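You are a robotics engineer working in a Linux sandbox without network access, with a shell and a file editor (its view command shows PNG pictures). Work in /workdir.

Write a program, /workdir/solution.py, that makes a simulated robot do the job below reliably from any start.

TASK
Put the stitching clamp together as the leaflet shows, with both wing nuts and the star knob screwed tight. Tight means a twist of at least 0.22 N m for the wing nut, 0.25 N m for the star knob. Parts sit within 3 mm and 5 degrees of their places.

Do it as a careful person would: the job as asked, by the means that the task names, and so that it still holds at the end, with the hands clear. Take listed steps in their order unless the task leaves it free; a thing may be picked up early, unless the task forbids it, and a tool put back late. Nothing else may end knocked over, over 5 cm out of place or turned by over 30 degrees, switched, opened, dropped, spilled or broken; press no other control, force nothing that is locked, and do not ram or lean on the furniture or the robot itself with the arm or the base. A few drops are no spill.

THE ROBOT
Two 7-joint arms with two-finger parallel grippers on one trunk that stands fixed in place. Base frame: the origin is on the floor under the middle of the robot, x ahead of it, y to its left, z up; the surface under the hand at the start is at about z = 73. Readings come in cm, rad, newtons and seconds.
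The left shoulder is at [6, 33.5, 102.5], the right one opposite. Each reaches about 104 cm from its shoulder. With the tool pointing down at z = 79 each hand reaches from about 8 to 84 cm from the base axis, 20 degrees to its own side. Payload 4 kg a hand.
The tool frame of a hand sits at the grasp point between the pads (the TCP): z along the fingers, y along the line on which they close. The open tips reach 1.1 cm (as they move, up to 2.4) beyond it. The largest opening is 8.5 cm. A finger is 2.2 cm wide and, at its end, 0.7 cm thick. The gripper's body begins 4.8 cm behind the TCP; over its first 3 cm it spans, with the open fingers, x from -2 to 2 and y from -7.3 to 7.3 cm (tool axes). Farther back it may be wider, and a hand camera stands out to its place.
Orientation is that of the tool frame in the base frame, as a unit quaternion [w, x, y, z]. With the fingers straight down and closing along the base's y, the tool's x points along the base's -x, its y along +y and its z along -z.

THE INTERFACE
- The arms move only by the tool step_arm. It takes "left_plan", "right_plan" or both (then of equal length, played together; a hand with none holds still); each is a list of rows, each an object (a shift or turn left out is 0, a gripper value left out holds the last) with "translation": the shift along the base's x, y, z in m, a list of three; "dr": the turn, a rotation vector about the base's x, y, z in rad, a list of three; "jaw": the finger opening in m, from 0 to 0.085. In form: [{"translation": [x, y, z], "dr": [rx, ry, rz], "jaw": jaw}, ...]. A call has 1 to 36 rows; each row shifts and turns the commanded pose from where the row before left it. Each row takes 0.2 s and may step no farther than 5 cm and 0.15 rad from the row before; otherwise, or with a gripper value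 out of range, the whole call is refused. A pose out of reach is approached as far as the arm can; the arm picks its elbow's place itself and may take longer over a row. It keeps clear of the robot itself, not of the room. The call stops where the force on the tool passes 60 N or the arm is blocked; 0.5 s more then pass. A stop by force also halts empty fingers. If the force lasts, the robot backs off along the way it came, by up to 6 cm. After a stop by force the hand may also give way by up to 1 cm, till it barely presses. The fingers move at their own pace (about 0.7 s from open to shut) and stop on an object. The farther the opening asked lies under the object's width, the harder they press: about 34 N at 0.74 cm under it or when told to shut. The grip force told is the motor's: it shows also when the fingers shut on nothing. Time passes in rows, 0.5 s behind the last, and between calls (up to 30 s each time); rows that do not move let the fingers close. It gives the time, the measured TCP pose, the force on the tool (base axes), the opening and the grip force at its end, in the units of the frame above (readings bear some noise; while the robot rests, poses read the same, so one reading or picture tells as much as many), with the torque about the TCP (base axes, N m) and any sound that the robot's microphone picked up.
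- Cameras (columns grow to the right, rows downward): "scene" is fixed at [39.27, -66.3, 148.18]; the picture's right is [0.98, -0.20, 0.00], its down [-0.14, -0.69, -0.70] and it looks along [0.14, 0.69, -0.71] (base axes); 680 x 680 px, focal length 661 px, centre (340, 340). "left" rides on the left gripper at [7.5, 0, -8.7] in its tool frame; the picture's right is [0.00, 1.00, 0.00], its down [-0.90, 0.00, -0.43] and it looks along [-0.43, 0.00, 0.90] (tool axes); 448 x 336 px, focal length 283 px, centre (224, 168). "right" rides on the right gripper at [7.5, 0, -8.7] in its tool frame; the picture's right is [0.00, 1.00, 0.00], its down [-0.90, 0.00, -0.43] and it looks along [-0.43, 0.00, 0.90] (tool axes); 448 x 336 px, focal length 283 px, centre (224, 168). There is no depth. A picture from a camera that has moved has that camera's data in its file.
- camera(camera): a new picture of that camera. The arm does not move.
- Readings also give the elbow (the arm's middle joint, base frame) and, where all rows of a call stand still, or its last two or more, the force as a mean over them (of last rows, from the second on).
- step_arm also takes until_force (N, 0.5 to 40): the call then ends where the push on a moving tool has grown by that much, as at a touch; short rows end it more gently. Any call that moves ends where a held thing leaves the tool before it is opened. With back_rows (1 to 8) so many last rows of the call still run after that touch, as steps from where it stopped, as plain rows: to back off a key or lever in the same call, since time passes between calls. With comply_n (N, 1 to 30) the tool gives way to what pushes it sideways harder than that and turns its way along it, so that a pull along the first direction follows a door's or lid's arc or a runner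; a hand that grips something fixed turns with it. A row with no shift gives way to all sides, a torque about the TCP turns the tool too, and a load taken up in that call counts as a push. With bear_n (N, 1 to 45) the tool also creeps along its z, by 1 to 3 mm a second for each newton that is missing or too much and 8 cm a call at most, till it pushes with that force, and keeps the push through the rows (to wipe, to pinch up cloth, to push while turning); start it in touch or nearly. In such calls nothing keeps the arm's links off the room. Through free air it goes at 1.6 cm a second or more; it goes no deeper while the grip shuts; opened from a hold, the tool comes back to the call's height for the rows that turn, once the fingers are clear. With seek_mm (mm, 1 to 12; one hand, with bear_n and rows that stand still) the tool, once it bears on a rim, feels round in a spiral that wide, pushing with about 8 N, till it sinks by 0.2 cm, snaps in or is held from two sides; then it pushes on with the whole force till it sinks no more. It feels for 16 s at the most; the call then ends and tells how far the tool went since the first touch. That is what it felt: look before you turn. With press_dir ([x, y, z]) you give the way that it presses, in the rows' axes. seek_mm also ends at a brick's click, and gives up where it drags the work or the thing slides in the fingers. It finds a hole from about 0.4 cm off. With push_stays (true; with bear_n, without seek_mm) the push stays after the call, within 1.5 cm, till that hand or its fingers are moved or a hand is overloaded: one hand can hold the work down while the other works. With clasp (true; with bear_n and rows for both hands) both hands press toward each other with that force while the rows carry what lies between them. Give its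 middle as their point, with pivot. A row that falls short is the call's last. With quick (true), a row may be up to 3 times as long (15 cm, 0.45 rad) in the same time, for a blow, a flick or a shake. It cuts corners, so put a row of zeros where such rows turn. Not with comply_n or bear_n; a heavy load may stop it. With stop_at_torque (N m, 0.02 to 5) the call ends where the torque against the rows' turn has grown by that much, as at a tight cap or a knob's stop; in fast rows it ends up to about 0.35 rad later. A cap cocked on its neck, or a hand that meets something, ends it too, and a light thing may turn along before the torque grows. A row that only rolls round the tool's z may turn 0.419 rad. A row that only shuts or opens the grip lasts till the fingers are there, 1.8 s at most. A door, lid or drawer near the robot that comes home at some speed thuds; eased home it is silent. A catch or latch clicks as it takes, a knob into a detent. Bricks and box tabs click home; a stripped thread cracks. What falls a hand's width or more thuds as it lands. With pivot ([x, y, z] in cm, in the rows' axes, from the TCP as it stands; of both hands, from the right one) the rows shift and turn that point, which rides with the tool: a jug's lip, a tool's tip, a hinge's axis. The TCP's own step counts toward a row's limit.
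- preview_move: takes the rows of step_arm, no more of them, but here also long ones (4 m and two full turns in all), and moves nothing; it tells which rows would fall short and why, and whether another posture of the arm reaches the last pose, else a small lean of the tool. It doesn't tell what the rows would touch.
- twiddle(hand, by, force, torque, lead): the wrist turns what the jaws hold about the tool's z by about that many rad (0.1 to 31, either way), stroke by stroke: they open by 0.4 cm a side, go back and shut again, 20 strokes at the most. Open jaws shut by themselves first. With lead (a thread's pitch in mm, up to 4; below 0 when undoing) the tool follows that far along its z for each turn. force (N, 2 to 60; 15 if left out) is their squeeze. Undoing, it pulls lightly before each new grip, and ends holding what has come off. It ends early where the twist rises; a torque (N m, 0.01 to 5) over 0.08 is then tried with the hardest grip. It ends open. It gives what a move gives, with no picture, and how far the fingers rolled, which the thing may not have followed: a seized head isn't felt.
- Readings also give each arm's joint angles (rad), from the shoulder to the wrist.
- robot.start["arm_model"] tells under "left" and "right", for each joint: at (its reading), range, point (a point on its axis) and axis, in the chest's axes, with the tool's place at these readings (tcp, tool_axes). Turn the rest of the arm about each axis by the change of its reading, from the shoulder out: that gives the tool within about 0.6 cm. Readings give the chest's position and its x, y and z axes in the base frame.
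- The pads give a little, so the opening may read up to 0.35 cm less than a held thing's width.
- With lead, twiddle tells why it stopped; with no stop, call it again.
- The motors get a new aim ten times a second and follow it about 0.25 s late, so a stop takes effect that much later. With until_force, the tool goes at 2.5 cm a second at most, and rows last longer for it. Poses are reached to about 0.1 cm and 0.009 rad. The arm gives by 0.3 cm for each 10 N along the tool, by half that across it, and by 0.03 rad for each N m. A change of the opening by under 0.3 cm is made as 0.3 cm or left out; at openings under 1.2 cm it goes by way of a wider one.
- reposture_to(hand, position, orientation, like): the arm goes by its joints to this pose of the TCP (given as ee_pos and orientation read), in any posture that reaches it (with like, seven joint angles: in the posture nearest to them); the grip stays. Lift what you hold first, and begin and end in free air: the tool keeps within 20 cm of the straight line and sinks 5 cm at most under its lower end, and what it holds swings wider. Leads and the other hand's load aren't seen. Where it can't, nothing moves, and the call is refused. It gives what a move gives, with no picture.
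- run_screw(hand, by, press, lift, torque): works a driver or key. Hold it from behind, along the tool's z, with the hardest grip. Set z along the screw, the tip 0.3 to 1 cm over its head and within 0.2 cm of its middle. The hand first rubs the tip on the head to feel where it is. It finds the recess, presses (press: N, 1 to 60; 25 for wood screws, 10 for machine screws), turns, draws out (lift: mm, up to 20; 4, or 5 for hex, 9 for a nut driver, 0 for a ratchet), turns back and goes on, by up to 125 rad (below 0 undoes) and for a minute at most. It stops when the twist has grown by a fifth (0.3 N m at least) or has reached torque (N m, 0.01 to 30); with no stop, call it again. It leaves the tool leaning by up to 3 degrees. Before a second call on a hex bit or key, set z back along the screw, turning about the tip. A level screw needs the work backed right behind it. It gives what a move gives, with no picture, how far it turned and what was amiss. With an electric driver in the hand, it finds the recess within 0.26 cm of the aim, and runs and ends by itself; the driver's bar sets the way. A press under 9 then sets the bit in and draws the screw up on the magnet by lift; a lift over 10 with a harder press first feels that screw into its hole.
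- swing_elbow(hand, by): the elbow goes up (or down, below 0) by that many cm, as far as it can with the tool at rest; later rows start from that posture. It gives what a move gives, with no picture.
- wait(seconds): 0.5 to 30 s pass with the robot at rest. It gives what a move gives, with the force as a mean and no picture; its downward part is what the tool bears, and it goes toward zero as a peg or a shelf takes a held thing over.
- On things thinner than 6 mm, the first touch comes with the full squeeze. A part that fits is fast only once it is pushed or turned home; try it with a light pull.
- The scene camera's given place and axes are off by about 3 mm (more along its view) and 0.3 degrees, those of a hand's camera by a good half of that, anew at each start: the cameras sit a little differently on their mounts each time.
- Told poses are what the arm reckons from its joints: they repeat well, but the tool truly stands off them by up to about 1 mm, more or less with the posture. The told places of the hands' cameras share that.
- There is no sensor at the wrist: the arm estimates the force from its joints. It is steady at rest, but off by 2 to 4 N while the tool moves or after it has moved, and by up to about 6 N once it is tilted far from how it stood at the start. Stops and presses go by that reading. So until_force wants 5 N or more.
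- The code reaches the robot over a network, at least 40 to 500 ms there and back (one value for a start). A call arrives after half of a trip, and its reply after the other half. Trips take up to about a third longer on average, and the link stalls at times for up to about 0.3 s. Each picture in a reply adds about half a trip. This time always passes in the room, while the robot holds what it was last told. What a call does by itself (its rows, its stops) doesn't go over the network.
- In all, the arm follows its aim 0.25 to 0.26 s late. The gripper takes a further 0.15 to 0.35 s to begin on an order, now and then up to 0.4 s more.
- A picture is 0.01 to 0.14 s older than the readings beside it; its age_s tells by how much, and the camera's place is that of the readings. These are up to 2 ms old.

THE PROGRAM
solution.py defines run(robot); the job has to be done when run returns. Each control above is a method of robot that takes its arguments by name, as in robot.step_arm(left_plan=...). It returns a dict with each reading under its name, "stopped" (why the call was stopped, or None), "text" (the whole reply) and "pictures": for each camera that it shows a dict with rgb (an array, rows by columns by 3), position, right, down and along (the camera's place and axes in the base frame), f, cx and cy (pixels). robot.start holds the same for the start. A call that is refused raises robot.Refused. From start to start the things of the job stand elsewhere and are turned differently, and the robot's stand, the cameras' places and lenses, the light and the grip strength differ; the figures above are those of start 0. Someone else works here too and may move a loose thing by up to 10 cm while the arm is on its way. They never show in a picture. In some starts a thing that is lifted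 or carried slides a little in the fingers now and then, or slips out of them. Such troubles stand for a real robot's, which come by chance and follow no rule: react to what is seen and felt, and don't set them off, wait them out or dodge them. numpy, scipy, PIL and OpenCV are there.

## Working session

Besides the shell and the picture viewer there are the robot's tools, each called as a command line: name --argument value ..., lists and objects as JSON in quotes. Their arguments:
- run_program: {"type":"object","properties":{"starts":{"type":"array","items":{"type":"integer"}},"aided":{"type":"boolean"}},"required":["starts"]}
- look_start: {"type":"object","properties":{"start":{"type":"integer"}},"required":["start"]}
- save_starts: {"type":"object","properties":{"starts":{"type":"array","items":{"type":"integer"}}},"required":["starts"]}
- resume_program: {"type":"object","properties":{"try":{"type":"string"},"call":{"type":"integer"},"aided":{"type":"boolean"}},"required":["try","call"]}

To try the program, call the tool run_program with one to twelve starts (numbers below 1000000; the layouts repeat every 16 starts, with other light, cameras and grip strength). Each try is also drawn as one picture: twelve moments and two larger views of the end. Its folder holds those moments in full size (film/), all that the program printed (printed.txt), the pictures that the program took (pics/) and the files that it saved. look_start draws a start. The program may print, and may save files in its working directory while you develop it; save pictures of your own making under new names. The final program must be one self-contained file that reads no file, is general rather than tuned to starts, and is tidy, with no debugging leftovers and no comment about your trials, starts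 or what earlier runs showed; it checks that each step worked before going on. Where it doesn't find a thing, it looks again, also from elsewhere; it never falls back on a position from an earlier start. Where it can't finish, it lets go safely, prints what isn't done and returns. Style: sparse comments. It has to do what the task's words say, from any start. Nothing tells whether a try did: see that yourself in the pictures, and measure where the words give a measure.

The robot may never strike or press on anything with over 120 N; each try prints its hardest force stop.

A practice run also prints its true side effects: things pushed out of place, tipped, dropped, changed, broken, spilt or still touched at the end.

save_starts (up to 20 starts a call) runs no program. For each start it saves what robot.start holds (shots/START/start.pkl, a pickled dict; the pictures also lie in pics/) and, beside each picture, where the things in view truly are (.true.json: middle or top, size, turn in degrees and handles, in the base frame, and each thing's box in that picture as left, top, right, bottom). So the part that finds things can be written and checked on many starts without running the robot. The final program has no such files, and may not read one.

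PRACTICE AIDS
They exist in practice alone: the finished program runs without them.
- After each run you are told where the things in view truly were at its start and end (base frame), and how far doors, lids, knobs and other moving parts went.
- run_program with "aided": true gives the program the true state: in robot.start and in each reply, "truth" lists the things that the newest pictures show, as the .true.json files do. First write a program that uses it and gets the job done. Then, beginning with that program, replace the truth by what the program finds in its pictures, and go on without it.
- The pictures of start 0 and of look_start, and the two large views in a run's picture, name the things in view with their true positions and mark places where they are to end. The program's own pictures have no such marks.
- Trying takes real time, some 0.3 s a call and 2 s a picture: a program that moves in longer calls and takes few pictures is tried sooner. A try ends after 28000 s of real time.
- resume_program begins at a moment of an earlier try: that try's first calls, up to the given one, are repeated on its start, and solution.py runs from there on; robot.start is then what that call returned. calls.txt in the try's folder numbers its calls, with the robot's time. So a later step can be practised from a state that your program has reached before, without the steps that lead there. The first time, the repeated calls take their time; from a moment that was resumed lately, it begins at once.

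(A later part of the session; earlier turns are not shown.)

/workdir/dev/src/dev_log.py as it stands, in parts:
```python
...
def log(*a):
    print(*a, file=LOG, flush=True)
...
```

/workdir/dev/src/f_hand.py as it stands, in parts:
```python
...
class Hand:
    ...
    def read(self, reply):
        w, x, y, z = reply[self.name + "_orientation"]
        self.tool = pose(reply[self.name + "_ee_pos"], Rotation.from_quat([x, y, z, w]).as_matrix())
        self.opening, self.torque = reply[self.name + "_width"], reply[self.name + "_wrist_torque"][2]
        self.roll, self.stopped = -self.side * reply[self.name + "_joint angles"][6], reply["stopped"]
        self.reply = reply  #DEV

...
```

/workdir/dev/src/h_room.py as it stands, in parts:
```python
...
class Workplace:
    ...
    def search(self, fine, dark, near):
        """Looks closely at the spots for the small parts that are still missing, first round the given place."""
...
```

```bash
cd /workdir; python3 - <<'E'
import glob,re
for f in sorted(glob.glob('runs/020*/log.txt')):
    L=open(f).read().split('\n')
    for i,l in enumerate(L):
        if l.startswith('  way washer') and ('pitch 0.0' not in l):
            print(f.split('/')[1], l[:50], 'CORNER' if 'cost=1.5' in l else 'plain', L[i-2][:70] if 'washer' in L[i-2] else L[i-3][:70])
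            k=[j for j in range(i,i+14) if re.search(r' w[0-9.]+ [1-4][0-9]\.',L[j])][0]
            for j in (k-1,k,k+1): print('     ',re.sub(r'roll.*ez[0-9]+','',L[j])[:110])
E
```

```text
020_start0   way washer 2.4 right pitch 0.25 Grip(yaw=0, widt plain   inspect washer [47.52 -24.84 75.29 y-0.3 t0.0] 0.92
            668.4 r n3 [ 47.19 -24.76  77.68] e[0.   0.09 0.09]  w4.28 0.0 F[ 0.8 -0.2  1. ] Tz-0.14 {'until_force':
            670.0 r n2 [ 47.18 -24.88  78.21] e[-0.01 -0.03  0.62]  w0.56 32.5 F[-3.  -1.9 12.2] Tz-0.38   
      TROUBLE the fingers didn't close on the washer 
020_start0   way washer 2.4 right pitch 0.25 Grip(yaw=0, widt plain   inspect washer [47.65 -30.35 75.30 y-0.2 t0.0] 0.93
            817.2 r n3 [ 47.36 -30.32  77.53] e[ 0.06  0.04 -0.07]  w4.33 0.1 F[ 0.6 -0.2  1.7] Tz-0.16 {'until_forc
            819.1 r n2 [ 47.36 -30.32  77.54] e[ 0.06  0.04 -0.06]  w2.39 34.2 F[ 0.8 -0.3  1.8] Tz-0.17   
            820.4 r n3 [ 47.34 -30.37  78.58] e[ 0.04 -0.01 -0.02]  w2.39 33.8 F[ 0.2  0.1 -0.4] Tz-0.14   
020_start0   way washer 3.6 left pitch 0.25 Grip(yaw=0, width CORNER   inspect washer [52.97 4.21 74.50 y0.5 t0.0] 0.84
            1079.3 l n10 [53.34  4.12 77.03] e[ 0.05 -0.08  0.51]  w2.95 0.1 F[-1.4 -2.4  1.3] Tz0.07 {'until_force'
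            1080.8 l n2 [53.34  4.09 77.07] e[ 0.   -0.03  0.04]  w2.28 33.5 F[-0.8 -2.5  1.7] Tz-0.09   
            1082.1 l n3 [53.33  4.15 78.02] e[-0.01  0.03 -0.01]  w2.28 33.6 F[-0.7 -3.  -0.3] Tz-0.02   
020_start1   way washer 2.1 right pitch 0.25 Grip(yaw=0, widt plain   inspect washer [37.90 -27.74 75.30 y-0.2 t0.0] 0.92
            602.5 r n3 [ 37.77 -28.13  77.64] e[ 0.04 -0.08  0.04]  w4.32 0.1 F[-1.7  0.4 -0.8] Tz0.08 {'until_force
            604.2 r n2 [ 37.73 -28.09  77.68] e[-0.   -0.04  0.08]  w2.28 32.1 F[ 0.   0.3 -0.6] Tz-0.06   
            605.7 r n3 [ 37.76 -28.14  78.61] e[ 0.03 -0.09  0.01]  w2.28 31.6 F[-1.4  0.1 -2.8] Tz-0.06   
020_start1   way washer 6.9 left pitch 0.75 Grip(yaw=0, width plain   inspect washer [37.32 -18.25 74.91 y2.9 t18.8] 0.7
            705.6 l n3 [ 37.34 -18.07  77.31] e[-0.    0.01  0.04]  w4.32 0.0 F[ 0.3  1.8 -0.2] Tz0.07 {'until_force
            707.5 l n2 [ 37.35 -18.06  77.33] e[0.01 0.02 0.06]  w0.0 24.5 F[ 0.2  1.5 -0.1] Tz0.08   
      TROUBLE the fingers didn't close on the washer 
020_start1   way washer 4.4 right pitch 0.25 Grip(yaw=0, widt CORNER       783.2 l n22 [28.   51.99 97.96] e[ 0.   -0.01 -0.04] roll -1.56/
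            796.7 r n10 [ 37.5  -18.38  77.04] e[0.06 0.01 0.52]  w2.96 0.0 F[-1.  -0.7  0. ] Tz0.21 {'until_force':
            798.6 r n2 [ 37.28 -18.39  77.61] e[-0.22 -0.01  0.57]  w0.0 26.0 F[-5.  -1.3 15.6] Tz0.21   
      TROUBLE the fingers didn't close on the washer 
020_start1   way washer 4.5 left pitch 0.25 Grip(yaw=0, width CORNER   identify washer [46.72 10.16 74.50 y-0.4 t0.0] 0.82
            918.9 l n10 [47.04 10.18 76.98] e[-0.01  0.02  0.46]  w2.96 0.0 F[1.7 2.2 1.9] Tz-0.06 {'until_force': 5
            920.7 l n2 [47.08 10.13 77.16] e[ 0.04 -0.05  0.18]  w0.0 25.7 F[0.  3.  4.6] Tz-0.15   
      TROUBLE the fingers didn't close on the washer 
020_start1   way washer 4.5 left pitch 0.25 Grip(yaw=0, width CORNER   inspect washer [46.82 10.04 74.50 y0.0 t0.0] 0.89
            1002.7 l n10 [47.14 10.03 76.97] e[ 0.01 -0.02  0.45]  w3.04 0.3 F[-0.1  0.5  1.4] Tz0.13 {'until_force'
            1004.5 l n2 [47.16  9.99 77.16] e[ 0.02 -0.04  0.19]  w0.0 22.1 F[-1.3  1.2  3.8] Tz0.0   
      TROUBLE the fingers didn't close on the washer 
020_start11   way washer 6.4 right pitch -0.25 Grip(yaw=0, wid CORNER   identify washer [41.64 -2.08 74.50 y0.7 t0.0] 0.86
            746.9 r n10 [42.03 -2.13 77.06] e[ 0.08 -0.05  0.54]  w3.04 0.0 F[0.5 0.8 1.4] Tz0.0 {'until_force': 5} 
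            748.5 r n2 [42.02 -2.03 77.27] e[-0.01  0.1   0.21]  w0.0 22.3 F[0.  2.1 5.5] Tz0.06   
      TROUBLE the fingers didn't close on the washer 
020_start11   way washer 4.3 right pitch -0.25 Grip(yaw=0, wid CORNER   identify washer [41.18 -2.83 74.50 y0.3 t0.0] 0.89
            833.5 r n10 [41.46 -2.77 77.08] e[-0.03  0.06  0.55]  w3.01 0.1 F[-0.5  1.8  2.3] Tz0.09 {'until_force':
            834.9 r n2 [41.5  -2.78 77.14] e[ 0.04 -0.01  0.06]  w2.27 31.0 F[0.6 1.1 3.4] Tz0.02   
            836.1 r n3 [41.52 -2.78 78.08] e[ 0.06 -0.01  0.  ]  w2.27 31.0 F[-0.5  1.   1. ] Tz-0.11   
020_start14   way washer 6.4 right pitch 0.25 Grip(yaw=0, widt CORNER   identify washer [43.20 -13.74 74.50 y-0.2 t0.0] 0.87
            657.9 r n10 [ 43.31 -13.48  77.12] e[-0.03 -0.    0.6 ]  w3.05 0.1 F[ 1.3 -1.7  2. ] Tz0.24 {'until_forc
            659.4 r n2 [ 43.34 -13.45  77.18] e[0.03 0.03 0.06]  w2.27 36.0 F[ 2.9 -1.2  2.6] Tz0.14   
            660.8 r n3 [ 43.34 -13.5   78.12] e[ 0.03 -0.02  0.  ]  w2.27 34.8 F[ 1.5  0.  -1.8] Tz-0.05   
020_start7   way washer 3.7 left pitch -0.25 Grip(yaw=0, widt CORNER       618.8 r n18 [ 28.01 -52.04  97.97] e[ 0.01 -0.04 -0.03] roll 1.5
            632.3 l n10 [42.74  4.61 77.05] e[-0.04 -0.06  0.53]  w3.04 0.0 F[-0.5 -0.9  2.5] Tz0.31 {'until_force':
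            634.2 l n2 [42.75  4.58 77.12] e[ 0.01 -0.03  0.07]  w2.29 43.1 F[ 0.6 -1.9  2.5] Tz0.18   
            635.6 l n3 [42.74  4.64 78.06] e[0.   0.03 0.01]  w2.29 42.5 F[ 0.5 -0.6 -0.2] Tz0.03   
020_start8   way washer 1.9 right pitch -0.25 Grip(yaw=0, wid plain   inspect washer [26.44 -22.41 75.30 y0.6 t0.0] 0.93
            346.8 r n3 [ 26.36 -22.02  77.59] e[-0.07  0.05 -0.01]  w4.33 0.1 F[0.3 1.4 0.8] Tz0.09 {'until_force': 
            348.6 r n2 [ 26.41 -22.    77.61] e[-0.02  0.07  0.01]  w2.26 33.7 F[0.4 1.4 0.8] Tz0.09   
            350.0 r n3 [ 26.39 -21.99  78.61] e[-0.04  0.08  0.01]  w2.26 33.3 F[-0.9 -0.1  0.1] Tz0.07   
020_start8   way washer 1.9 right pitch -0.25 Grip(yaw=0, wid plain   inspect washer [26.35 -33.40 75.30 y-0.1 t0.0] 0.93
            392.6 r n3 [ 26.65 -33.53  77.6 ] e[-0.    0.04 -0.01]  w4.33 0.1 F[ 0.7 -0.4 -0.3] Tz0.24 {'until_force
            394.2 r n2 [ 26.67 -33.54  77.61] e[0.02 0.03 0.  ]  w2.38 33.6 F[ 0.7 -0.4 -0.2] Tz0.24   
            395.7 r n3 [ 26.68 -33.55  78.57] e[ 0.03  0.02 -0.04]  w2.38 33.6 F[0.3 0.9 0.2] Tz0.19   
020_start9   way washer 1.9 right pitch -0.25 Grip(yaw=0, wid plain   inspect washer [27.96 -42.37 75.30 y0.2 t0.0] 0.83
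            545.8 r n3 [ 28.36 -42.31  77.65] e[ 0.07 -0.1   0.05]  w4.35 0.0 F[-0.1 -0.2  1.4] Tz0.13 {'until_force
            547.6 r n2 [ 28.4  -41.9   78.25] e[0.11 0.31 0.65]  w0.44 40.5 F[-1.6  8.6 19.7] Tz0.09   
      TROUBLE the fingers didn't close on the washer 
020_start9   way washer 1.9 right pitch -0.25 Grip(yaw=0, wid plain   inspect washer [27.98 -36.92 75.30 y-0.5 t0.0] 0.95
            681.8 r n3 [ 28.26 -36.73  77.55] e[-0.03  0.01 -0.05]  w4.32 0.0 F[-0.1 -0.3 -0.9] Tz0.14 {'until_force
            683.5 r n2 [ 28.28 -36.72  77.58] e[-0.01  0.02 -0.02]  w2.35 43.8 F[ 0.  -0.5 -0.8] Tz0.14   
            684.8 r n3 [ 28.35 -36.76  78.59] e[ 0.06 -0.02 -0.01]  w2.35 44.2 F[-0.5 -2.1  0.3] Tz-0.17   
020_start9   way washer 1.9 right pitch -0.25 Grip(yaw=0, wid plain   inspect washer [27.96 -31.39 75.30 y-0.4 t0.0] 0.94
            845.1 r n3 [ 28.3  -31.64  77.61] e[ 0.04 -0.08  0.  ]  w4.32 0.0 F[ 0.9 -0.6  0.1] Tz0.19 {'until_force
            846.8 r n2 [ 28.3  -31.64  77.63] e[ 0.04 -0.08  0.02]  w2.35 43.9 F[ 0.7 -0.6  0.2] Tz0.19   
            848.1 r n3 [ 28.3  -31.64  78.6 ] e[ 0.04 -0.08 -0.01]  w2.35 44.2 F[-0.2  0.8  0.1] Tz-0.16   
020_start9   way washer 3.7 right pitch -0.25 Grip(yaw=0, wid CORNER   inspect washer [25.09 -31.10 74.50 y-0.3 t0.0] 0.87Traceback (most recent call last):
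  File "<stdin>", line 7, in <module>
IndexError: list index out of range
```

```bash
cd /workdir; dev/brief.sh 020_start4 020_start6 020_start7 020_start11 020_start14 | sed 's/!stopped in row [0-9]* ([a-z]* hand): the torque grew by the amount/!T/' | grep -v "^[0-9.]* \(washer\|shim\|drilled jaw\) 0: i0.[0-9]* way([0-9.]*,[lr],p0.0,0) ll0.[0-9]* b0.[0-9]* d0.[4-6][0-9]* L[-0-9.]* b[0-9.]* S.*\] 0.[6-9][0-9]*$" | cut -c1-400
```

```text
== 020_start4
 jaw pad 0: i0.79 way(1.1,l,p0.0,0) ll0.9 INJECT
     TROUBLE the jaw pad slipped out of the fingers
75.7 jaw pad 1: b0.87 S[0.01 -0.05 -0.32 y0.0 t0.4] 0.68 i0.87t20.8 way(2.8,r,p-0.25,0) ll0.93 i0.89 way(1.1,r,p0.0,0) ll0.95 b0.91 d0.28 L0.07 b0.82 S[-0.02 0.04 0.06 y-0.0 t0.6] 0.85
182.9 spacer 0: i0.77 way(1.5,l,p0.0,0) ll0.82 b0.86 d0.58 L0.01 b0.79 S[0.00 0.02 -0.04 y-0.4 t0.3] 0.71
262.3 spring 0: i0.65 id0.65t0.0 way(1.6,r,p0.0,0) ll0.68 b0.88 d0.57 L0.05 b0.85 S[-0.01 0.08 -0.11 y-0.1 t0.3] 0.69
463.0 wing nut 0: i0.76 way(1.5,l,p0.0,0) ll0.63 b0.69 d0.24 L0.7 b0.83 S[0.04 0.08 0.69 y132.2 t0.2] 0.78 !T  0.94 1.18 0.45 0.44 b0.85 S[0.04 0.02 -0.03 y22.9 t0.1] 0.71
656.5 wing nut 0: i0.81 way(1.9,r,p0.0,0) ll0.81 b0.75 d0.23 L0.7 b0.73 S[0.02 0.01 0.71 y12.0 t0.1] 0.74 !T  0.46 0.44 0.41 0.59 b0.7 S[0.02 0.01 -0.11 y90.6 t0.0] 0.72
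834.7 star knob 0: i0.78 way(1.6,l,p0.0,0) ll0.79 b0.67 d0.3 L0.64 b0.7 S[0.00 -0.09 0.59 y10.6 t0.1] 0.81 !T 0.44 0.48 0.62 0.5 b0.8 S[-0.01 -0.04 -0.09 y53.3 t0.1] 0.85
     END 11 real 5157
== 020_start6
 jaw pad 0: EX [ 37.9 -23. 74.5] [(spring, [37.74 -22.60 74.50 y-5.5 t0.0], 0.59, 5.1), (wing nut, [37.42 -22.07 75.66 y135.0 t61.6], 0.43, 1.6)] EX [25.1 4.2 74.5] [(spring, [24.80 4.63 73.19 y0.0 t27.1], 0.33, 0.5), (wing nut, [25.54 4.35 74.35 y115.2 t120.0], 0.56, 3.4)] EX [37.8 -5. 74.5] [(spring, [38.08 -4.44 76.03 y-86.1 t89.4], 0.35, 0.2), (wing nut, [36.65 -6.09 75.98 y-172.8 t93.4], 0.33
212.6 spacer 0: i0.76t19.2 way(4.1,l,p0.0,0) ll0.85 i0.67 id0.74t0.9 way(1.5,r,p0.0,0) ll0.09
     TROUBLE the spacer has been moved
268.4 spacer 1: b0.81 S[0.04 -0.15 6.45 y-0.0 t0.3] 0.27 i0.74 way(2.4,l,p0.25,0) ll0.54 b0.91 d0.6 L-0.09 b0.77 S[0.06 0.00 -0.03 y0.1 t0.9] 0.81
419.8 spring 0: i0.67 id0.69t0.2 way(1.3,r,p0.0,0) ll0.72 b0.74 d0.62 L-0.0 b0.77 S[0.03 0.09 -0.00 y0.0 t0.4] 0.59
619.0 washer 0: i0.79 way(1.6,r,p0.0,0) ll0.83 b0.72 d0.11 c0.2 L0.33 b0.75 S[-0.03 0.00 -0.01 y0.0 t0.1] 0.79
661.6 wing nut 0: i0.69 way(8.4,r,p0.25,1.57) ll0.76 i0.73 way(2.3,l,p0.0,0) ll0.82 b0.7 d0.06 c0.09 c0.09 c0.09 c0.08 L0.89 b0.74 d-0.09 c0.01 c0.03 c0.23 L0.81 b0.85 S[0.05 -0.03 0.60 y131.8 t0.2] 0.78 !T  0.29 0.34 0.33 0.34 0.39 0.43 0.43 0.38 0.26 0.36 0.79 b0.83 S[-0.01 0.01 -0.10 y26.4 t0.2] 0.72
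935.0 wing nut 0: i0.61t121.1 id0.61t121.1 way(31.7,r,p-2.25,1.57) ll0.72 i0.59t91.9 id0.6t90.9 way(7.7,l,p-0.75,1.57) ll0.71 i0.75 way(1.2,l,p0.0,0) ll0.82 b0.73 d0.25 L0.73 b0.74 S[0.03 0.03 0.70 y131.3 t0.2] 0.79 !T  0.49 0.46 0.56 0.54 b0.79 S[-0.00 0.03 0.01 y22.7 t0.1] 0.73
1227.0 star knob 0: i0.71 way(1.6,r,p0.0,0) ll0.72 b0.74 d0.24 L0.72 b0.67 S[-0.08 -0.07 0.58 y11.1 t0.8] 0.72 !T 0.52 0.51 0.51 0.66 b0.75 S[-0.05 -0.03 -0.18 y47.3 t0.6] 0.71
     END 11 real 5720
== 020_start7
 jaw pad 0: i0.92 way(1.1,l,p0.0,0) ll0.91 b0.89 d0.28 L0.09 b0.84 S[0.06 -0.02 0.10 y-0.1 t0.2] 0.77
101.0 spacer 0: i0.81 way(1.5,l,p0.0,0) ll0.76 INJECT
     TROUBLE the spacer slipped out of the fingers
129.2 spacer 1: b0.77 S[0.04 -0.10 1.76 y0.9 t0.8] 0.26 i0.75 way(4.1,r,p0.5,0) ll0.71 b0.94 d0.58 L0.05 b0.82 S[0.02 0.03 -0.05 y0.3 t0.2] 0.8
295.1 spring 0: i0.68 way(1.8,r,p0.0,0) ll0.69 b0.84 d0.62 L0.09 b0.76 S[-0.02 0.08 0.08 y-0.0 t0.1] 0.72
395.0 washer 0: i0.95 way(1.7,r,p0.0,0) ll0.9 INJECT
     TROUBLE the washer slipped out of the fingers
430.9 washer 1: b0.74 S[0.01 -0.09 -0.04 y0.0 t0.0] 0.16 i0.95 way(1.8,r,p0.0,0) ll0.89 b0.72 d0.58 L0.32 b0.73 S[-0.05 0.03 -0.10 y0.0 t0.3] 0.79
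605.2 washer 0: i0.91 way(3.7,l,p-0.25,0) ll0.89 b0.68 d0.56 L0.04 b0.78 S[0.04 0.02 0.04 y-0.0 t0.4] 0.9
661.1 wing nut 0: i0.83 way(3.0,r,p0.0,0) ll0.65 b0.75 d0.22 L0.71 b0.74 S[0.01 0.03 0.60 y41.1 t0.4] 0.74 !T  0.26 0.26 0.2 0.48 0.46 0.31 0.3 0.4 0.4 0.59 b0.75 S[0.01 0.04 -0.03 y128.2 t0.3] 0.74
878.3 wing nut 0: i0.79 way(2.9,l,p0.0,0.5) ll0.83 b0.74 d0.25 L0.69 b0.77 S[-0.03 0.00 0.61 y105.3 t0.3] 0.76 !T  0.38 0.29 0.59 0.58 b0.81 S[-0.01 0.05 0.02 y17.1 t0.2] 0.76
1088.3 star knob 0: i0.79 way(1.7,r,p0.0,0) ll0.78 INJECT
     TROUBLE the star knob slipped out of the fingers
1114.5 star knob 1: b0.75 S[-0.04 -0.06 0.91 y30.5 t0.1] 0.21 i0.85 way(1.6,l,p0.0,0) ll0.73 b0.67 d0.23 L0.69 b0.73 S[-0.09 0.00 0.52 y11.2 t0.7] 0.86 !T 0.44 0.38 0.58 0.42 b0.79 S[-0.05 0.07 -0.06 y52.0 t0.4] 0.85
     END 11 real 5944
== 020_start11
 jaw pad 0: i0.88 way(1.2,r,p0.0,0) ll0.93 INJECT
     TROUBLE the jaw pad slipped out of the fingers
77.0 jaw pad 1: b0.84 S[0.00 -0.07 -0.36 y0.1 t0.4] 0.67 i0.83 way(1.2,r,p0.0,0) ll0.87 !stopped in row 4 (right hand): the held thing left the tool;
     TROUBLE the jaw pad slipped out of the fingers
149.2 jaw pad 2: b0.9 S[0.01 -0.08 -0.35 y0.2 t0.5] 0.69 i0.83 way(11.1,r,p0,1.30) ll0.92 i0.32 id0.89t0.0 way(1.0,r,p0.0,0) ll0.96 b0.91 d0.29 L0.07 b0.84 S[0.03 0.02 0.10 y-0.0 t0.8] 0.86
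262.3 spacer 0: i0.81 way(1.5,l,p0.0,0) ll0.73 INJECT
     TROUBLE the spacer slipped out of the fingers
290.0 spacer 1: b0.85 S[-0.04 0.05 -0.32 y0.1 t0.7] 0.27 i0.84 way(2.5,l,p0.0,0) ll0.74 b0.86 d0.56 L-0.11 b0.83 S[0.06 0.02 -0.03 y-0.1 t0.2] 0.78
427.4 spring 0: i0.75 way(1.6,r,p0.0,0) ll0.74 b0.88 d0.58 L-0.0 b0.82 S[-0.07 -0.04 -0.36 y0.1 t0.6] 0.7
     TROUBLE the spring doesn't sit on its place
468.9 spring 1: b0.85 S[-0.04 -0.07 0.06 y0.1 t0.6] 0.71
556.1 washer 0: i0.9 way(1.2,r,p0.0,0) ll0.84 INJECT
     TROUBLE the washer slipped out of the fingers
578.2 washer 1: b0.8 S[-0.04 -0.05 0.06 y-0.0 t0.0] 0.19 i0.95 way(1.5,r,p0.0,0) ll0.86 b0.73 d0.57 L0.24
     no look b0.84 S[0.04 -0.03 -0.06 y-0.0 t0.1] 0.94
698.0 washer 0: i0.89 DRAG[-6.1 -5.1  0. ] i0.11 id0.91t0.0 DRAG[-3.9 -4.6  0. ] i0.16 id0.86t0.0 way(6.4,r,p-0.25,0) ll0.87
     TROUBLE the fingers didn't close on the washer
748.5 washer 1: b0.8 S[-0.04 -0.08 -0.10 y-0.0 t0.0] 0.18 i0.9 DRAG[-4.5 -5.4  0. ] i0.1 id0.89t0.0 way(4.3,r,p-0.25,0) ll0.87 b0.74 d0.55 L0.06 b0.84 S[0.05 0.01 0.04 y0.0 t0.3] 0.86
858.9 wing nut 0: i0.82 way(7.7,r,p-0.25,1.57) ll0.79 i0.84 way(1.7,r,p0.0,0) ll0.82 b0.74 d0.45 L0.47 b0.76 S[-0.00 0.01 0.60 y11.3 t0.1] 0.75 !T  0.28 0.19 0.18 0.27 0.42 0.48 0.4 0.51 b0.81 S[-0.01 0.01 -0.01 y119.4 t0.1] 0.75
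1075.7 wing nut 0: i0.83 way(3.5,l,p0.0,0) ll0.84 INJECT
     TROUBLE the wing nut slipped out of the fingers
1108.3 wing nut 1: b0.78 S[-0.02 0.00 -0.07 y179.0 t0.1] 0.32
     TROUBLE no camera can be brought near
1159.9 wing nut 2: b0.83 S[-0.02 0.01 -0.06 y177.4 t0.1] 0.32 EX [53.2 -8. 74.5] [(wing nut, [52.52 -7.87 75.73 y84.5 t118.9], 0.69, 5.2)] i0.64t119.5 id0.65t118.7 way(31.2,r,p2.25,1.57) ll0.77 i0.72t94.4 way(10.0,r,p0.75,1.57) ll0.79 i0.85 way(2.2,l,p0.0,0) ll0.84 b0.74 d0.52 L0.42 b0.76 S[-0.00 0.00 0.67 y131.5 t0.2] 0.79 !T  0.36 0.41 0.35 0.42 0.68 b0.84 S[0.01 0.01 -0.01 y52.2 t0.2] 0.72
1484.9 star knob 0: i0.83 way(2.7,r,p0.0,0) ll0.76 b0.84 d0.26 L0.7 b0.81 S[-0.06 -0.04 0.61 y70.2 t0.2] 0.82 !T 0.19 0.29 0.25 0.3 0.25 0.41 0.18 0.22 0.32 0.6 0.38 0.48 b0.74 S[-0.02 -0.08 -0.04 y42.5 t0.4] 0.85
     END 11 real 6098
== 020_start14
 jaw pad 0: i0.93 way(1.1,l,p0.0,0) ll0.94 b0.91 d0.27 L0.08 b0.86 S[0.07 -0.02 0.07 y-0.5 t0.7] 0.85
101.3 spacer 0: i0.77 way(3.6,r,p-0.25,0) ll0.85 i0.83 way(1.5,l,p0.0,0) ll0.81 b0.9 d0.53 L0.04 b0.88 S[0.02 0.00 -0.04 y-0.5 t0.1] 0.78
244.1 spring 0: i0.72 way(1.5,r,p0.0,0) ll0.68 b0.71 d0.53 L-0.0 b0.86 S[0.01 -0.02 -0.43 y-0.0 t0.5] 0.68
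     TROUBLE the spring doesn't sit on its place
294.4 spring 1: b0.77 S[-0.08 0.06 -0.24 y0.1 t0.3] 0.7 i0.66 id0.66t0.0 way(1.9,r,p0.0,0) ll0.66 b0.72 d0.6 L0.03 b0.86 S[-0.03 0.03 -0.04 y0.1 t0.5] 0.69
492.3 washer 0: i0.92 way(1.6,r,p0.0,0) ll0.9 INJECT
     TROUBLE the washer slipped out of the fingers
518.6 washer 1: b0.79 S[-0.07 -0.07 -0.08 y0.0 t0.0] 0.16 i0.9 way(1.7,r,p0.0,0) ll0.89 b0.81 d0.12 c0.23 L0.42 b0.85 S[0.06 -0.04 -0.01 y-0.0 t0.3] 0.81
619.5 washer 0: i0.92 DRAG[-2.6  3.1  0. ] i0.26 id0.87t0.0 way(6.4,r,p0.25,0) ll0.93 b0.77 d0.53 L0.0 b0.88 S[-0.00 0.06 -0.02 y0.0 t0.3] 0.77
682.7 wing nut 0: i0.81 way(2.4,r,p0.0,0) ll0.78 b0.79 d0.26 L0.67 b0.78 S[0.02 0.04 0.66 y11.2 t0.3] 0.77 !T  0.2 0.2 0.18 0.22 0.18 0.31 0.34 0.4 0.4 0.38 0.44 0.48 b0.84 S[0.00 0.03 0.02 y104.1 t0.1] 0.75
887.3 wing nut 0: i0.79 way(2.4,l,p0.0,0) ll0.84 b0.82 d0.24 L0.68 b0.82 S[0.04 0.01 0.72 y131.0 t0.2] 0.8 !T  0.24 0.37 0.48 0.52 0.51 b0.76 S[-0.00 0.01 0.03 y45.0 t0.1] 0.76
1100.4 star knob 0: i0.77 way(1.7,r,p0.0,0) ll0.74 INJECT
     TROUBLE the star knob slipped out of the fingers
1128.0 star knob 1: b0.79 S[-0.05 0.03 0.85 y30.0 t0.1] 0.19 i0.85 way(1.6,r,p0.0,0) ll0.77 b0.79 d0.28 L0.63 b0.79 S[-0.02 -0.04 0.58 y10.0 t0.6] 0.87 !T 0.46 0.45 0.65 0.73 b0.83 S[0.04 0.04 -0.03 y38.0 t0.3] 0.87
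     END 11 real 5827
```

```bash
cd /workdir/dev; wc -l src/*.py; cat build.sh; cat ed.py; ls; ls ../runs | tail -30
```

```text
   81 src/a_geom.py
  110 src/b_shape.py
  182 src/c_parts.py
  157 src/d_vision.py
   28 src/dev_log.py
  186 src/e_find.py
  164 src/f_hand.py
  240 src/g_plan.py
  246 src/h_room.py
  368 src/i_job.py
 1762 total
#!/bin/bash
cd /workdir/dev; cat src/[a-z]_*.py src/dev_log.py "$@" > ../solution.py
def sub(f,a,b,n=1):
    f='/workdir/dev/src/'+f
    s=open(f).read(); assert s.count(a)==n,(f,a,s.count(a)); open(f,'w').write(s.replace(a,b))
def between(f,a,b,new):
    f='/workdir/dev/src/'+f
    s=open(f).read(); assert s.count(a)==1,(f,a,s.count(a)); i=s.index(a); j=s.index(b,i+1) if b else len(s); open(f,'w').write(s[:i]+new+s[j:])
base0.py
brief.sh
build.sh
e10.py
e11.py
e2.py
e3.py
e4.py
e5.py
e6.py
e7.py
e8.py
e9.py
e_.py
ed.py
inject.py
lib.py
mount_left.pkl
mount_right.pkl
odd_poses.pkl
off1.py
off10.py
off11.py
off12.py
off13.py
off14.py
off15.py
off16.py
off17.py
off18.py
off19.py
off2.py
off20.py
off21.py
off22.py
off23.py
off24.py
off25.py
off3.py
off4.py
off5.py
off6.py
off7.py
off8.py
off9.py
off_fit.py
p1.py
p2.py
src
src_old
t1.py
t2.py
t3.py
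t4.py
t5.py
t6.py
t7.py
util.py
which.py
015_start10
015_start12
015_start2
015_start5
015_start6
016_start4
017_start3
017_start4
017_start9
018_start1
018_start10
018_start12
018_start13
018_start4
018_start5
019_start4
019_start7
019_start9
020_start0
020_start1
020_start11
020_start14
020_start15
020_start2
020_start3
020_start4
020_start6
020_start7
020_start8
020_start9
```

```bash
cd /workdir/dev; cat src/i_job.py
```

```text
# ---------------------------------------------------------------- the job

TIGHT, TWIST_GUARD = 0.42, 0.45


class Job(Workplace):
    def first_in_reach(self, ways, part, end_of):
        for _, hand, start, grasp, end in ways[:8]:
            self.use(hand)
            tools = (start @ grasp.T, end_of(end) @ settled(grasp))
            if hand.reaches(*(T for tool in tools for T in (shifted(tool, Z * 7), tool, shifted(tool, Z * 7)))):
                log("  way", part.name, round(_, 1), hand.name, "pitch", grasp.pitch, grasp.grip, grasp.opening, P(end_of(end)))  #DEV
                return hand, start, grasp, end
        return None

    def fetch(self, thing, seat):
        """Takes a part so that it can go on its seat, if need be after putting it down elsewhere."""
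        part = thing.part
        for _ in range(9):
            views = self.inspect(thing)
            planner = Planner(self.hands, part, Relief(self.bodies(thing)), self.base @ seat)
            way = self.first_in_reach(planner.direct_ways(thing.T), part, lambda yaw: planner.seat @ flat_pose(0, 0, 0, yaw))
            if way:
                hand, thing.T, grasp, yaw = way
                self.pick(hand, thing, grasp, views)
                return hand, seat @ flat_pose(0, 0, 0, yaw)
            self.relay(thing, planner, views)
        raise Trouble(f"the {part.name} can't be taken")

    def relay(self, thing, planner, views):
        way = self.first_in_reach(planner.relay_ways(thing), thing.part, lambda T: T)
        if not way:
            return self.drag(thing, planner)
        hand, thing.T, grasp, place = way
        self.pick(hand, thing, grasp, views)
        self.put_down(hand, place)
        thing.T = flat_pose(*place[:3, 3], yaw_of(place)) if tilt_of(place) < 0.52 else place
        thing.relays += 1
        self.things.append(thing)

    def drag(self, thing, planner):
        """Slides a part out from where the fingers can't get round it."""
        top = carry(thing.T, thing.part.shape.hull)[:, 2].max()
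        low = Relief(body for body in self.bodies(thing) if body[:, 2].min() < top)
        for _, hand, T, shift in planner.drags(thing, low, BOARD.at(self.board))[:40:5]:
            self.use(hand)
            if hand.reaches(shifted(T, 7 * Z), T, shifted(T, shift)):
                log("  drag", thing.part.name, round(_, 1), hand.name, P(T), shift.round(1))  #DEV
                self.travel(hand, raised_to(shifted(T, Z), top + 3.5), 0)
                hand.move(shifted(T, -0.5 * Z), pace=0.4, until_force=5)
                hand.shift(shift, pace=1, bear_n=7, press_dir=[0, 0, -1])
                hand.shift(10 * Z)
                hand.aim, thing.T, thing.doubt = hand.tool, shifted(thing.T, shift / 2), shift / 3
                return
        raise Trouble(f"the {thing.part.name} can't be taken")

    def make_room(self):
        """Moves small parts away that would be much harder to take beside the finished stack."""
        stack = [body for part, seat in STEPS if part.face for body in part.shape.at(self.base @ seat)]
        for thing in [t for t in self.things if not t.part.face]:
            seat = self.base @ next(seat for part, seat in STEPS if part is thing.part)
            now, later = (Planner(self.hands, thing.part, Relief(self.bodies(thing) + more), seat) for more in ([], stack))
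            if (np.abs(carry(inverse(self.base), thing.middle())[:2]) < (22, 10)).all() and later.ease(thing) > now.ease(thing) + 2:
                self.relay(thing, now, self.inspect(thing))

    def pick(self, hand, thing, grasp, views):
        part, grip = thing.part, grasp.grip
        back = pose(-Z * (2.5 + finger_reach(grip.width) - carry(inverse(grasp.T), part.shape.hull * [abs(grasp.pitch) < 0.1 or not part.face, 1, 1])[:, 2].min()))
        self.travel(hand, thing.T @ grasp.T @ back, grasp.opening)
        last, blockers = hand.look(), self.blockers(thing.middle(), thing)
        spread = np.multiply(freedom(part, thing.T), (1, 1, 1, 1, 1, part.period > 0 or tilt_of(thing.T) > 0.1))
        thing.T, _ = fit(part.shape, thing.T, [v for v in views if v.hand is hand] + [last], spread, blockers=blockers)
        share, length = agreement(part.shape, thing.T, [last], blockers)
        log("  last look", P(thing.T), round(share, 2), round(length))  #DEV
        if share < 0.3 and length > 12:
            raise Trouble(f"the {part.name} has been moved")
        goal = thing.T @ grasp.T
        hand.go(goal @ back @ pose(2 * Z))
        if not hand.move(goal, pace=1, until_force=10) and norm(hand.tool[:3, 3] - goal[:3, 3]) > 0.35:
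            raise Trouble(f"the fingers met something beside the {part.name}")
        if grasp.grounded:
            hand.grip(grip.width + 0.65)
            hand.shift(-0.6 * Z, pace=0.07, until_force=5)
        hand.grip(0)
        if not -0.25 - grip.slack < hand.opening - grip.width < 0.25:
            raise Trouble(f"the fingers didn't close on the {part.name}")
        held = inverse(hand.tool) @ thing.T @ flat_pose(0, 0, 0, grip.skew)
        hand.load = Load(part, shifted(held, -Y * held[1, 3]), hand.opening)
        self.things.remove(thing)
        hand.go(shifted(hand.aim, Z), pace=0.5)

    def let_go(self, hand, rise=6.0):
        hand.load = None
        hand.grip(hand.opening + 1.2)
        hand.shift(Z * rise)

    def put_down(self, hand, place):
        part, held, _ = hand.load
        goal = place @ inverse(held)
        self.travel(hand, shifted(goal, Z * 1.5))
        hand.move(shifted(goal, Z * -0.5), pace=0.25, until_force=5)
        if hand.tool[2, 3] > goal[2, 3] + 1:
            raise Trouble(f"the {part.name} can't be put down there")
        hand.shift(Z * 0.1)
        self.let_go(hand)

    def in_hand(self, hand, view):
        """Where the part sits between the fingers, which it may have slid in."""
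        part, held, _ = hand.load
        how = {"axes": view.tool[:3, :3], "reaches": (3, 2, 1.5)}
        T, share = fit(part.shape, view.tool @ held, [view], (0.05, 0.02, 0.01, 0.005, 0.005, 0.03), **how)
        log_truth(hand, view.tool @ held, T, share)  #DEV
        if not part.face:
            return inverse(view.tool) @ T
        pads = Z * (finger_reach(hand.opening) - 1)
        guesses = [view.tool @ shifted(turned(held, pads, Y * pitch), (x, 0, z))
                   for x, z, pitch in itertools.product((-0.6, -0.3, 0, 0.3, 0.6), (0, 0.3, 0.6), (-0.12, 0, 0.12))]
        slid, better = best_fit(part.shape, guesses, [view], (0.2, 0.02, 0.15, 0.005, 0.04, 0.03), **how)
        log("  held", P(inverse(held) @ inverse(view.tool) @ T), round(share, 2), "slid", P(inverse(held) @ inverse(view.tool) @ slid), round(better, 2))  #DEV
        return inverse(view.tool) @ (slid if better > share + 0.1 else T)

    def sight(self, hand, seat):
        """Looks past the held part at the clamp from two sides; gives the tool's pose with the part on its seat."""
        part, held, _ = hand.load
        goal, relief, views, seen = self.base @ seat @ inverse(held), Relief(self.bodies()), [], []
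        hover = shifted(goal, Z * (max(entry_height(part, seat), 2) + 1.5 - part.shape.hull[:, 2].min()))
        aside, ahead = (7, 1) if part.face and part is not PAD else (4, -2.5)
        nearer = math.copysign(1, (hand.aim - hover)[:3, 3] @ hover[:3, 1])
        for sign in (nearer, -nearer):
            options = [shifted(hover, (hover[:3, 1] * sign * aside * share + hover[:3, 0] * ahead) * [1, 1, 0]) for share in (1, 0.6, 0.2)]
            for T in [*options, hover]:
                if T is hover or hand.strain(T) + relief.tightness(T, gripper_cloud(round(hand.opening))) < 3:
                    self.travel(hand, T)
                    views.append(hand.look())
                    seen.append(self.in_hand(hand, views[-1]))
                    break
        gone = (seen[0] - seen[1])[:3, 3]
        held = shifted(seen[1], gone / 2) if norm(gone) < 0.1 else seen[1]
        hand.load = hand.load._replace(held=held)
        for view in views:
            view.fingers = view.fingers + [half_spaces(body) for body in part.shape.at(view.tool @ held)]
        self.refit_base(views)
        return self.base @ seat @ inverse(held)

    def feel_in(self, hand, entry, enough):
        """Lowers the part onto the pins or bolts, rubbing it round in widening circles till it sinks."""
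        hand.shift(Z * (entry - 0.55 - hand.tool[2, 3]), pace=0.12, until_force=5)
        touch, at = hand.tool[2, 3], np.zeros(3)
        log("  touch depth", round(entry - touch, 2))  #DEV
        if entry - touch > enough:
            return True
        for radius in (0.12, 0.18, 0.24, 0.3):
            ring = at_height(circle(radius, 10), -0.2)
            hand.play([(step, STILL[1]) for step in np.diff([at, *ring], axis=0)])
            at = ring[-1]
            log("  circle", radius, "sank", round(touch - hand.tool[2, 3], 2))  #DEV
            if touch - hand.tool[2, 3] > 0.11:
                hand.shift((hand.tool - hand.aim)[:3, 3] * [1, 1, 0])
                return True
        return False

    def put_on(self, hand, seat):
        part = hand.load.part
        entry = entry_height(part, seat)
        for _ in range(3):
            goal = self.sight(hand, seat)
            hover = shifted(goal, Z * (entry + 1.3 - part.shape.hull[:, 2].min()))
            self.travel(hand, hover)
            hand.home_in(shifted(goal, Z * (entry + 0.3)), hand.load.held[:3, 3])
            entered = self.feel_in(hand, goal[2, 3] + entry, 0.18)
            if entered and part.threaded:
                self.start_thread(hand)
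            elif entered:
                hand.move(pose([*hand.aim[:2, 3], goal[2, 3] - 0.3], hand.aim[:3, :3]), pace=0.4, until_force=10)
            left = hand.tool[2, 3] - goal[2, 3]
            log("  left to go", round(left, 2))  #DEV
            if left < np.clip(entry - 0.5, 0.24, 0.8) or entered and part.threaded:
                return self.let_go(hand, entry + 4.5)
            hand.go(raised_to(hand.aim, hover[2, 3]), pace=1.5)
        raise Trouble(f"the {part.name} doesn't go on")

    def start_thread(self, hand):
        hand.shift(Z * -0.15)
        axis = (hand.aim @ hand.load.held)[:3, 3]
        poses = [shifted(turned(hand.aim, axis, -Z * a), -Z * a * THREAD_PITCH / (2 * PI)) for a in np.linspace(0, Planner.SCREW_START, 29)]
        hand.play(steps_between(poses), stop_at_torque=TWIST_GUARD)

    def look_at_seat(self, part, seat, hands=None):
        """The part's pose on its pins or bolt, in the bolted jaw's frame; None if it isn't there."""
        entry = entry_height(part, seat)
        views = self.look_round(carry(self.base @ seat, Z * part.shape.hull[:, 2].max()), (), 9, 2, hands)
        if part.face:
            base = self.refit_base(views, self.clamp_with((part, seat)))
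        else:
            radius, _, top = part.shape.hull.max(0)
            reach = np.vstack([at_height(circle(radius, 12), z) for z in (0, top + entry * part.threaded)])
            base = self.refit_base(views, blockers=[half_spaces(carry(self.base @ seat, reach))])
        # a thin plate that is absent fits the face under its seat
        heights = [-0.4, *np.arange(0, entry, 0.4 if part.threaded else 1), entry]
        yaws = np.arange(0, part.period, 0.26) if part.threaded else (0,)
        guesses = [base @ seat @ flat_pose(0, 0, z, yaw) for z in heights for yaw in yaws]
        T, share = best_fit(part.shape, guesses, views, (0.1, 0.1, 0.2, 0.01, 0.01, 0.2 if part.threaded else 0.03),
                            reaches=(4, 2.5, 1.5), blockers=[half_spaces(body) for body in self.clamp.shape.at(base)])
        T = inverse(base) @ T
        log("  on seat", part.name, P(inverse(seat) @ T), round(share, 2))  #DEV
        return T if share > 0.5 and T[2, 3] > seat[2, 3] - 0.2 else None

    def hold_clamp(self, seat):
        """One hand grips an end of the clamp; gives the other hand, which is to turn the nut or knob."""
        relief, ways = Relief(self.bodies()), []
        for (holder, turner), (end, x, z), lean in itertools.product((self.hands, self.hands[::-1]), ((1, 13.5, 6.6), (-1, -12, 7)), (0.7, 0.5)):
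            hold = self.base @ pose((x, 0, z), oriented(Y * end * lean, PI * (end < 0)))
            sweep = [turner.upright_at(carry(self.base @ seat, 3 * Z), roll) for roll in (-1.6, -0.8, 0, 0.8, 1.6)]
            cost = max(turner.strain(T) + relief.tightness(shifted(T, Z), gripper_cloud(5)) for T in sweep)
            crossed = (hold[1, 3] - sweep[0][1, 3]) * holder.side < 0
            if abs(x - seat[0, 3]) > 15:
                ways.append((cost + holder.strain(hold) + relief.tightness(hold, gripper_cloud(7)) - lean + 10 * crossed, holder, turner, hold))
        for cost, holder, turner, hold in sorted(ways, key=lambda way: way[0]):
            log("  hold", holder.name, round(cost, 1))  #DEV
            if cost < NEVER:
                self.use(holder)
                if holder.reaches(shifted(hold, 6 * Z), hold):
                    self.travel(holder, shifted(hold, 6 * Z), 7.0)
                    holder.move(hold, pace=1, until_force=10)
                    holder.grip(0)
                    if abs(holder.opening - 5) > 0.3:
                        raise Trouble("the clamp isn't gripped")
                    self.holder = holder
                    return turner
        raise Trouble("the clamp can't be held")

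    def screw_home(self, hand, part, T, seat):
        """Turns the nut or knob by half turns, and gently once it bears. True if it ends tight."""
        grip, wide = part.grips[0], 2 * part.shape.hull[:, 0].max() + 0.85
        above = grip.tips + 0.25 + finger_reach(grip.width)
        point, lowest = carry(self.base, [seat[0, 3], 0, T[2, 3] + above]), self.base[2, 3] + seat[2, 3] + above
        end = hand.posture(pose(point, DOWN)).middle - PI / 2
        start = pose(point, oriented(np.zeros(3), end + PI - (end + PI - yaw_of(self.base @ T)) % part.period))

        def roll(angle, sink=0.0):
            count = math.ceil(abs(angle) / 0.41)
            return [(-Z * sink / count, hand.aim[:3, 2] * angle / count)] * count

        self.travel(hand, shifted(start, 3 * Z), wide)
        hand.home_in(shifted(start, 2.5 * Z))
        if not hand.shift(-2.5 * Z, pace=1, until_force=10) and hand.tool[2, 3] > point[2] + 0.3:
            raise Trouble(f"the fingers met the {part.name}")
        hand.grip(0)
        to_go, press, twists = (T[2, 3] - seat[2, 3]) / THREAD_PITCH * 2 * PI + 6 * PI, 0.12, None
        to_go = min(to_go, DEV.get("turn", NEVER))  #DEV
        while to_go > 0:
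            if hand.posture(hand.aim).yaw < end + 0.06:
                hand.play([(*STILL, wide)] + roll(-PI) + [(*STILL, 0)])
            if not grip.width - 0.4 < hand.opening < wide - 0.3:
                raise Trouble(f"the {part.name} isn't gripped")
            angle = min(hand.posture(hand.aim).yaw - end, PI if twists is None else 0.13)
            sink = np.clip(hand.aim[2, 3] - lowest, 0, angle * THREAD_PITCH / (2 * PI) + press)
            to_go, press = to_go - angle, 0
            if twists is None:
                through = hand.play(roll(angle, sink), stop_at_torque=TWIST_GUARD)
                if through and hand.torque - np.median([0, *hand.idle_torques]) < 0.25:
                    hand.idle_torques.append(hand.torque)
                else:
                    twists = []
                continue
            hand.play(roll(angle) + [STILL])
            twists.append(hand.torque - np.median([0, *hand.idle_torques]))
            log("  twist", round(twists[-1], 2), round(np.mean(twists[-4:]), 2), hand.opening)  #DEV
            if len(twists) > 3 and np.mean(twists[-4:]) > TIGHT:
                return True
            if len(twists) > 5 and np.mean(twists[-6:]) < 0.05:
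                twists = None
        return False

    def tighten(self, part, seat):
        """Gives the nut's or knob's pose once it is tight on its washer."""
        hand, tight = self.hold_clamp(seat), False
        for _ in range(4):
            T = self.look_at_seat(part, seat, [hand])
            if T is None:
                raise Trouble(f"the {part.name} isn't on its bolt")
            if tight and T[2, 3] < seat[2, 3] + 0.25:
                self.free_hands()
                return T
            tight = self.screw_home(hand, part, T, seat)
            self.let_go(hand)
            if "turn" in DEV:  #DEV
                self.free_hands()  #DEV
                return T  #DEV
        raise Trouble(f"the {part.name} doesn't come tight")

    def free_hands(self):
        """Puts down what is held, lets go of the clamp and takes both hands away."""
        for hand in sorted(self.hands, key=lambda h: h is self.holder):
            if hand.load:
                self.unload(hand)
            elif not hand.parked and hand.opening < WIDEST - 0.5:
                self.let_go(hand)
            if hand is self.holder:
                self.holder = None
            self.park(hand)

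    def unload(self, hand):
        part, held, width = hand.load
        planner = Planner(self.hands, part, Relief(self.bodies()), self.base)
        grasp = Grasp(inverse(held), part.grips[0]._replace(width=round(width, 1), spare=1), 0, round(width + 1.5), 0)
        pitch = math.atan2(held[0, 2], -held[2, 2])
        ways = sorted(planner.set_downs(hand, grasp, float(np.clip(pitch, -0.75, 0.75))), key=lambda way: way[0])
        for _, place in ways[:30:10]:
            try:
                return self.put_down(hand, place)
            except Trouble:
                if not hand.load:
                    return None
        hand.shift(-15 * Z, pace=0.5, until_force=5)
        return self.let_go(hand)

    def carry_out(self, part, seat, attempt):
        T = None
        if attempt or part in self.missing():
            lost_at = next((hand.tool[:3, 3] for hand in self.hands if attempt and not hand.parked), None)
            self.free_hands()
            places = self.survey((0, 0, 7, -7, 4, 0)[attempt])
            T = self.look_at_seat(part, seat) if attempt else None
            if T is None:
                self.search(*places, lost_at)
        if part is SPACER and attempt < 2 and T is None:
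            self.make_room()
        if T is None or not (part.threaded or sits_on(seat, T, part)):
            if T is not None:
                self.things = [t for t in self.things if t.part is not part or not part.face] + [Thing(part, self.base @ T)]
            things = [thing for thing in self.things if thing.part is part]
            if not things:
                raise Trouble(f"the {part.name} isn't found")
            self.put_on(*self.fetch(things[attempt // 2 % len(things) if T is None else -1], seat))
            if not part.threaded and not sits_on(seat, self.look_at_seat(part, seat), part):
                raise Trouble(f"the {part.name} doesn't sit on its place")
        self.add_to_clamp(part, self.tighten(part, seat) if part.threaded else seat)


def sits_on(seat, T, part):
    if T is None:
        return False
    off = inverse(seat) @ T
    return norm(off[:3, 3]) < 0.28 and tilt_of(off) < 0.08 and (not part.period or abs(yaw_of(off)) < 0.08)


def run(robot):
    job = Job(robot)
    DEV.get("begin", id)(job)  #DEV
    for part, seat in STEPS[:DEV.get("steps", 11)]:  #DEV
    #FINAL for part, seat in STEPS:
        for attempt in range(6):
            try:
                log("STEP", part.name, attempt)  #DEV
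                job.carry_out(part, seat, attempt)
                break
            except Exception as trouble:
                print(f"{part.name}: {trouble}")
                log("TROUBLE", trouble, "" if isinstance(trouble, Trouble) else traceback.format_exc())  #DEV
        else:
            print("Not done:", ", ".join(part.name for part, _ in STEPS[len(job.fitted):]))
            break
    with contextlib.suppress(Trouble, robot.Refused):
        job.free_hands()
    log("END", len(job.fitted), "real", round(time.time() - T0))  #DEV
```

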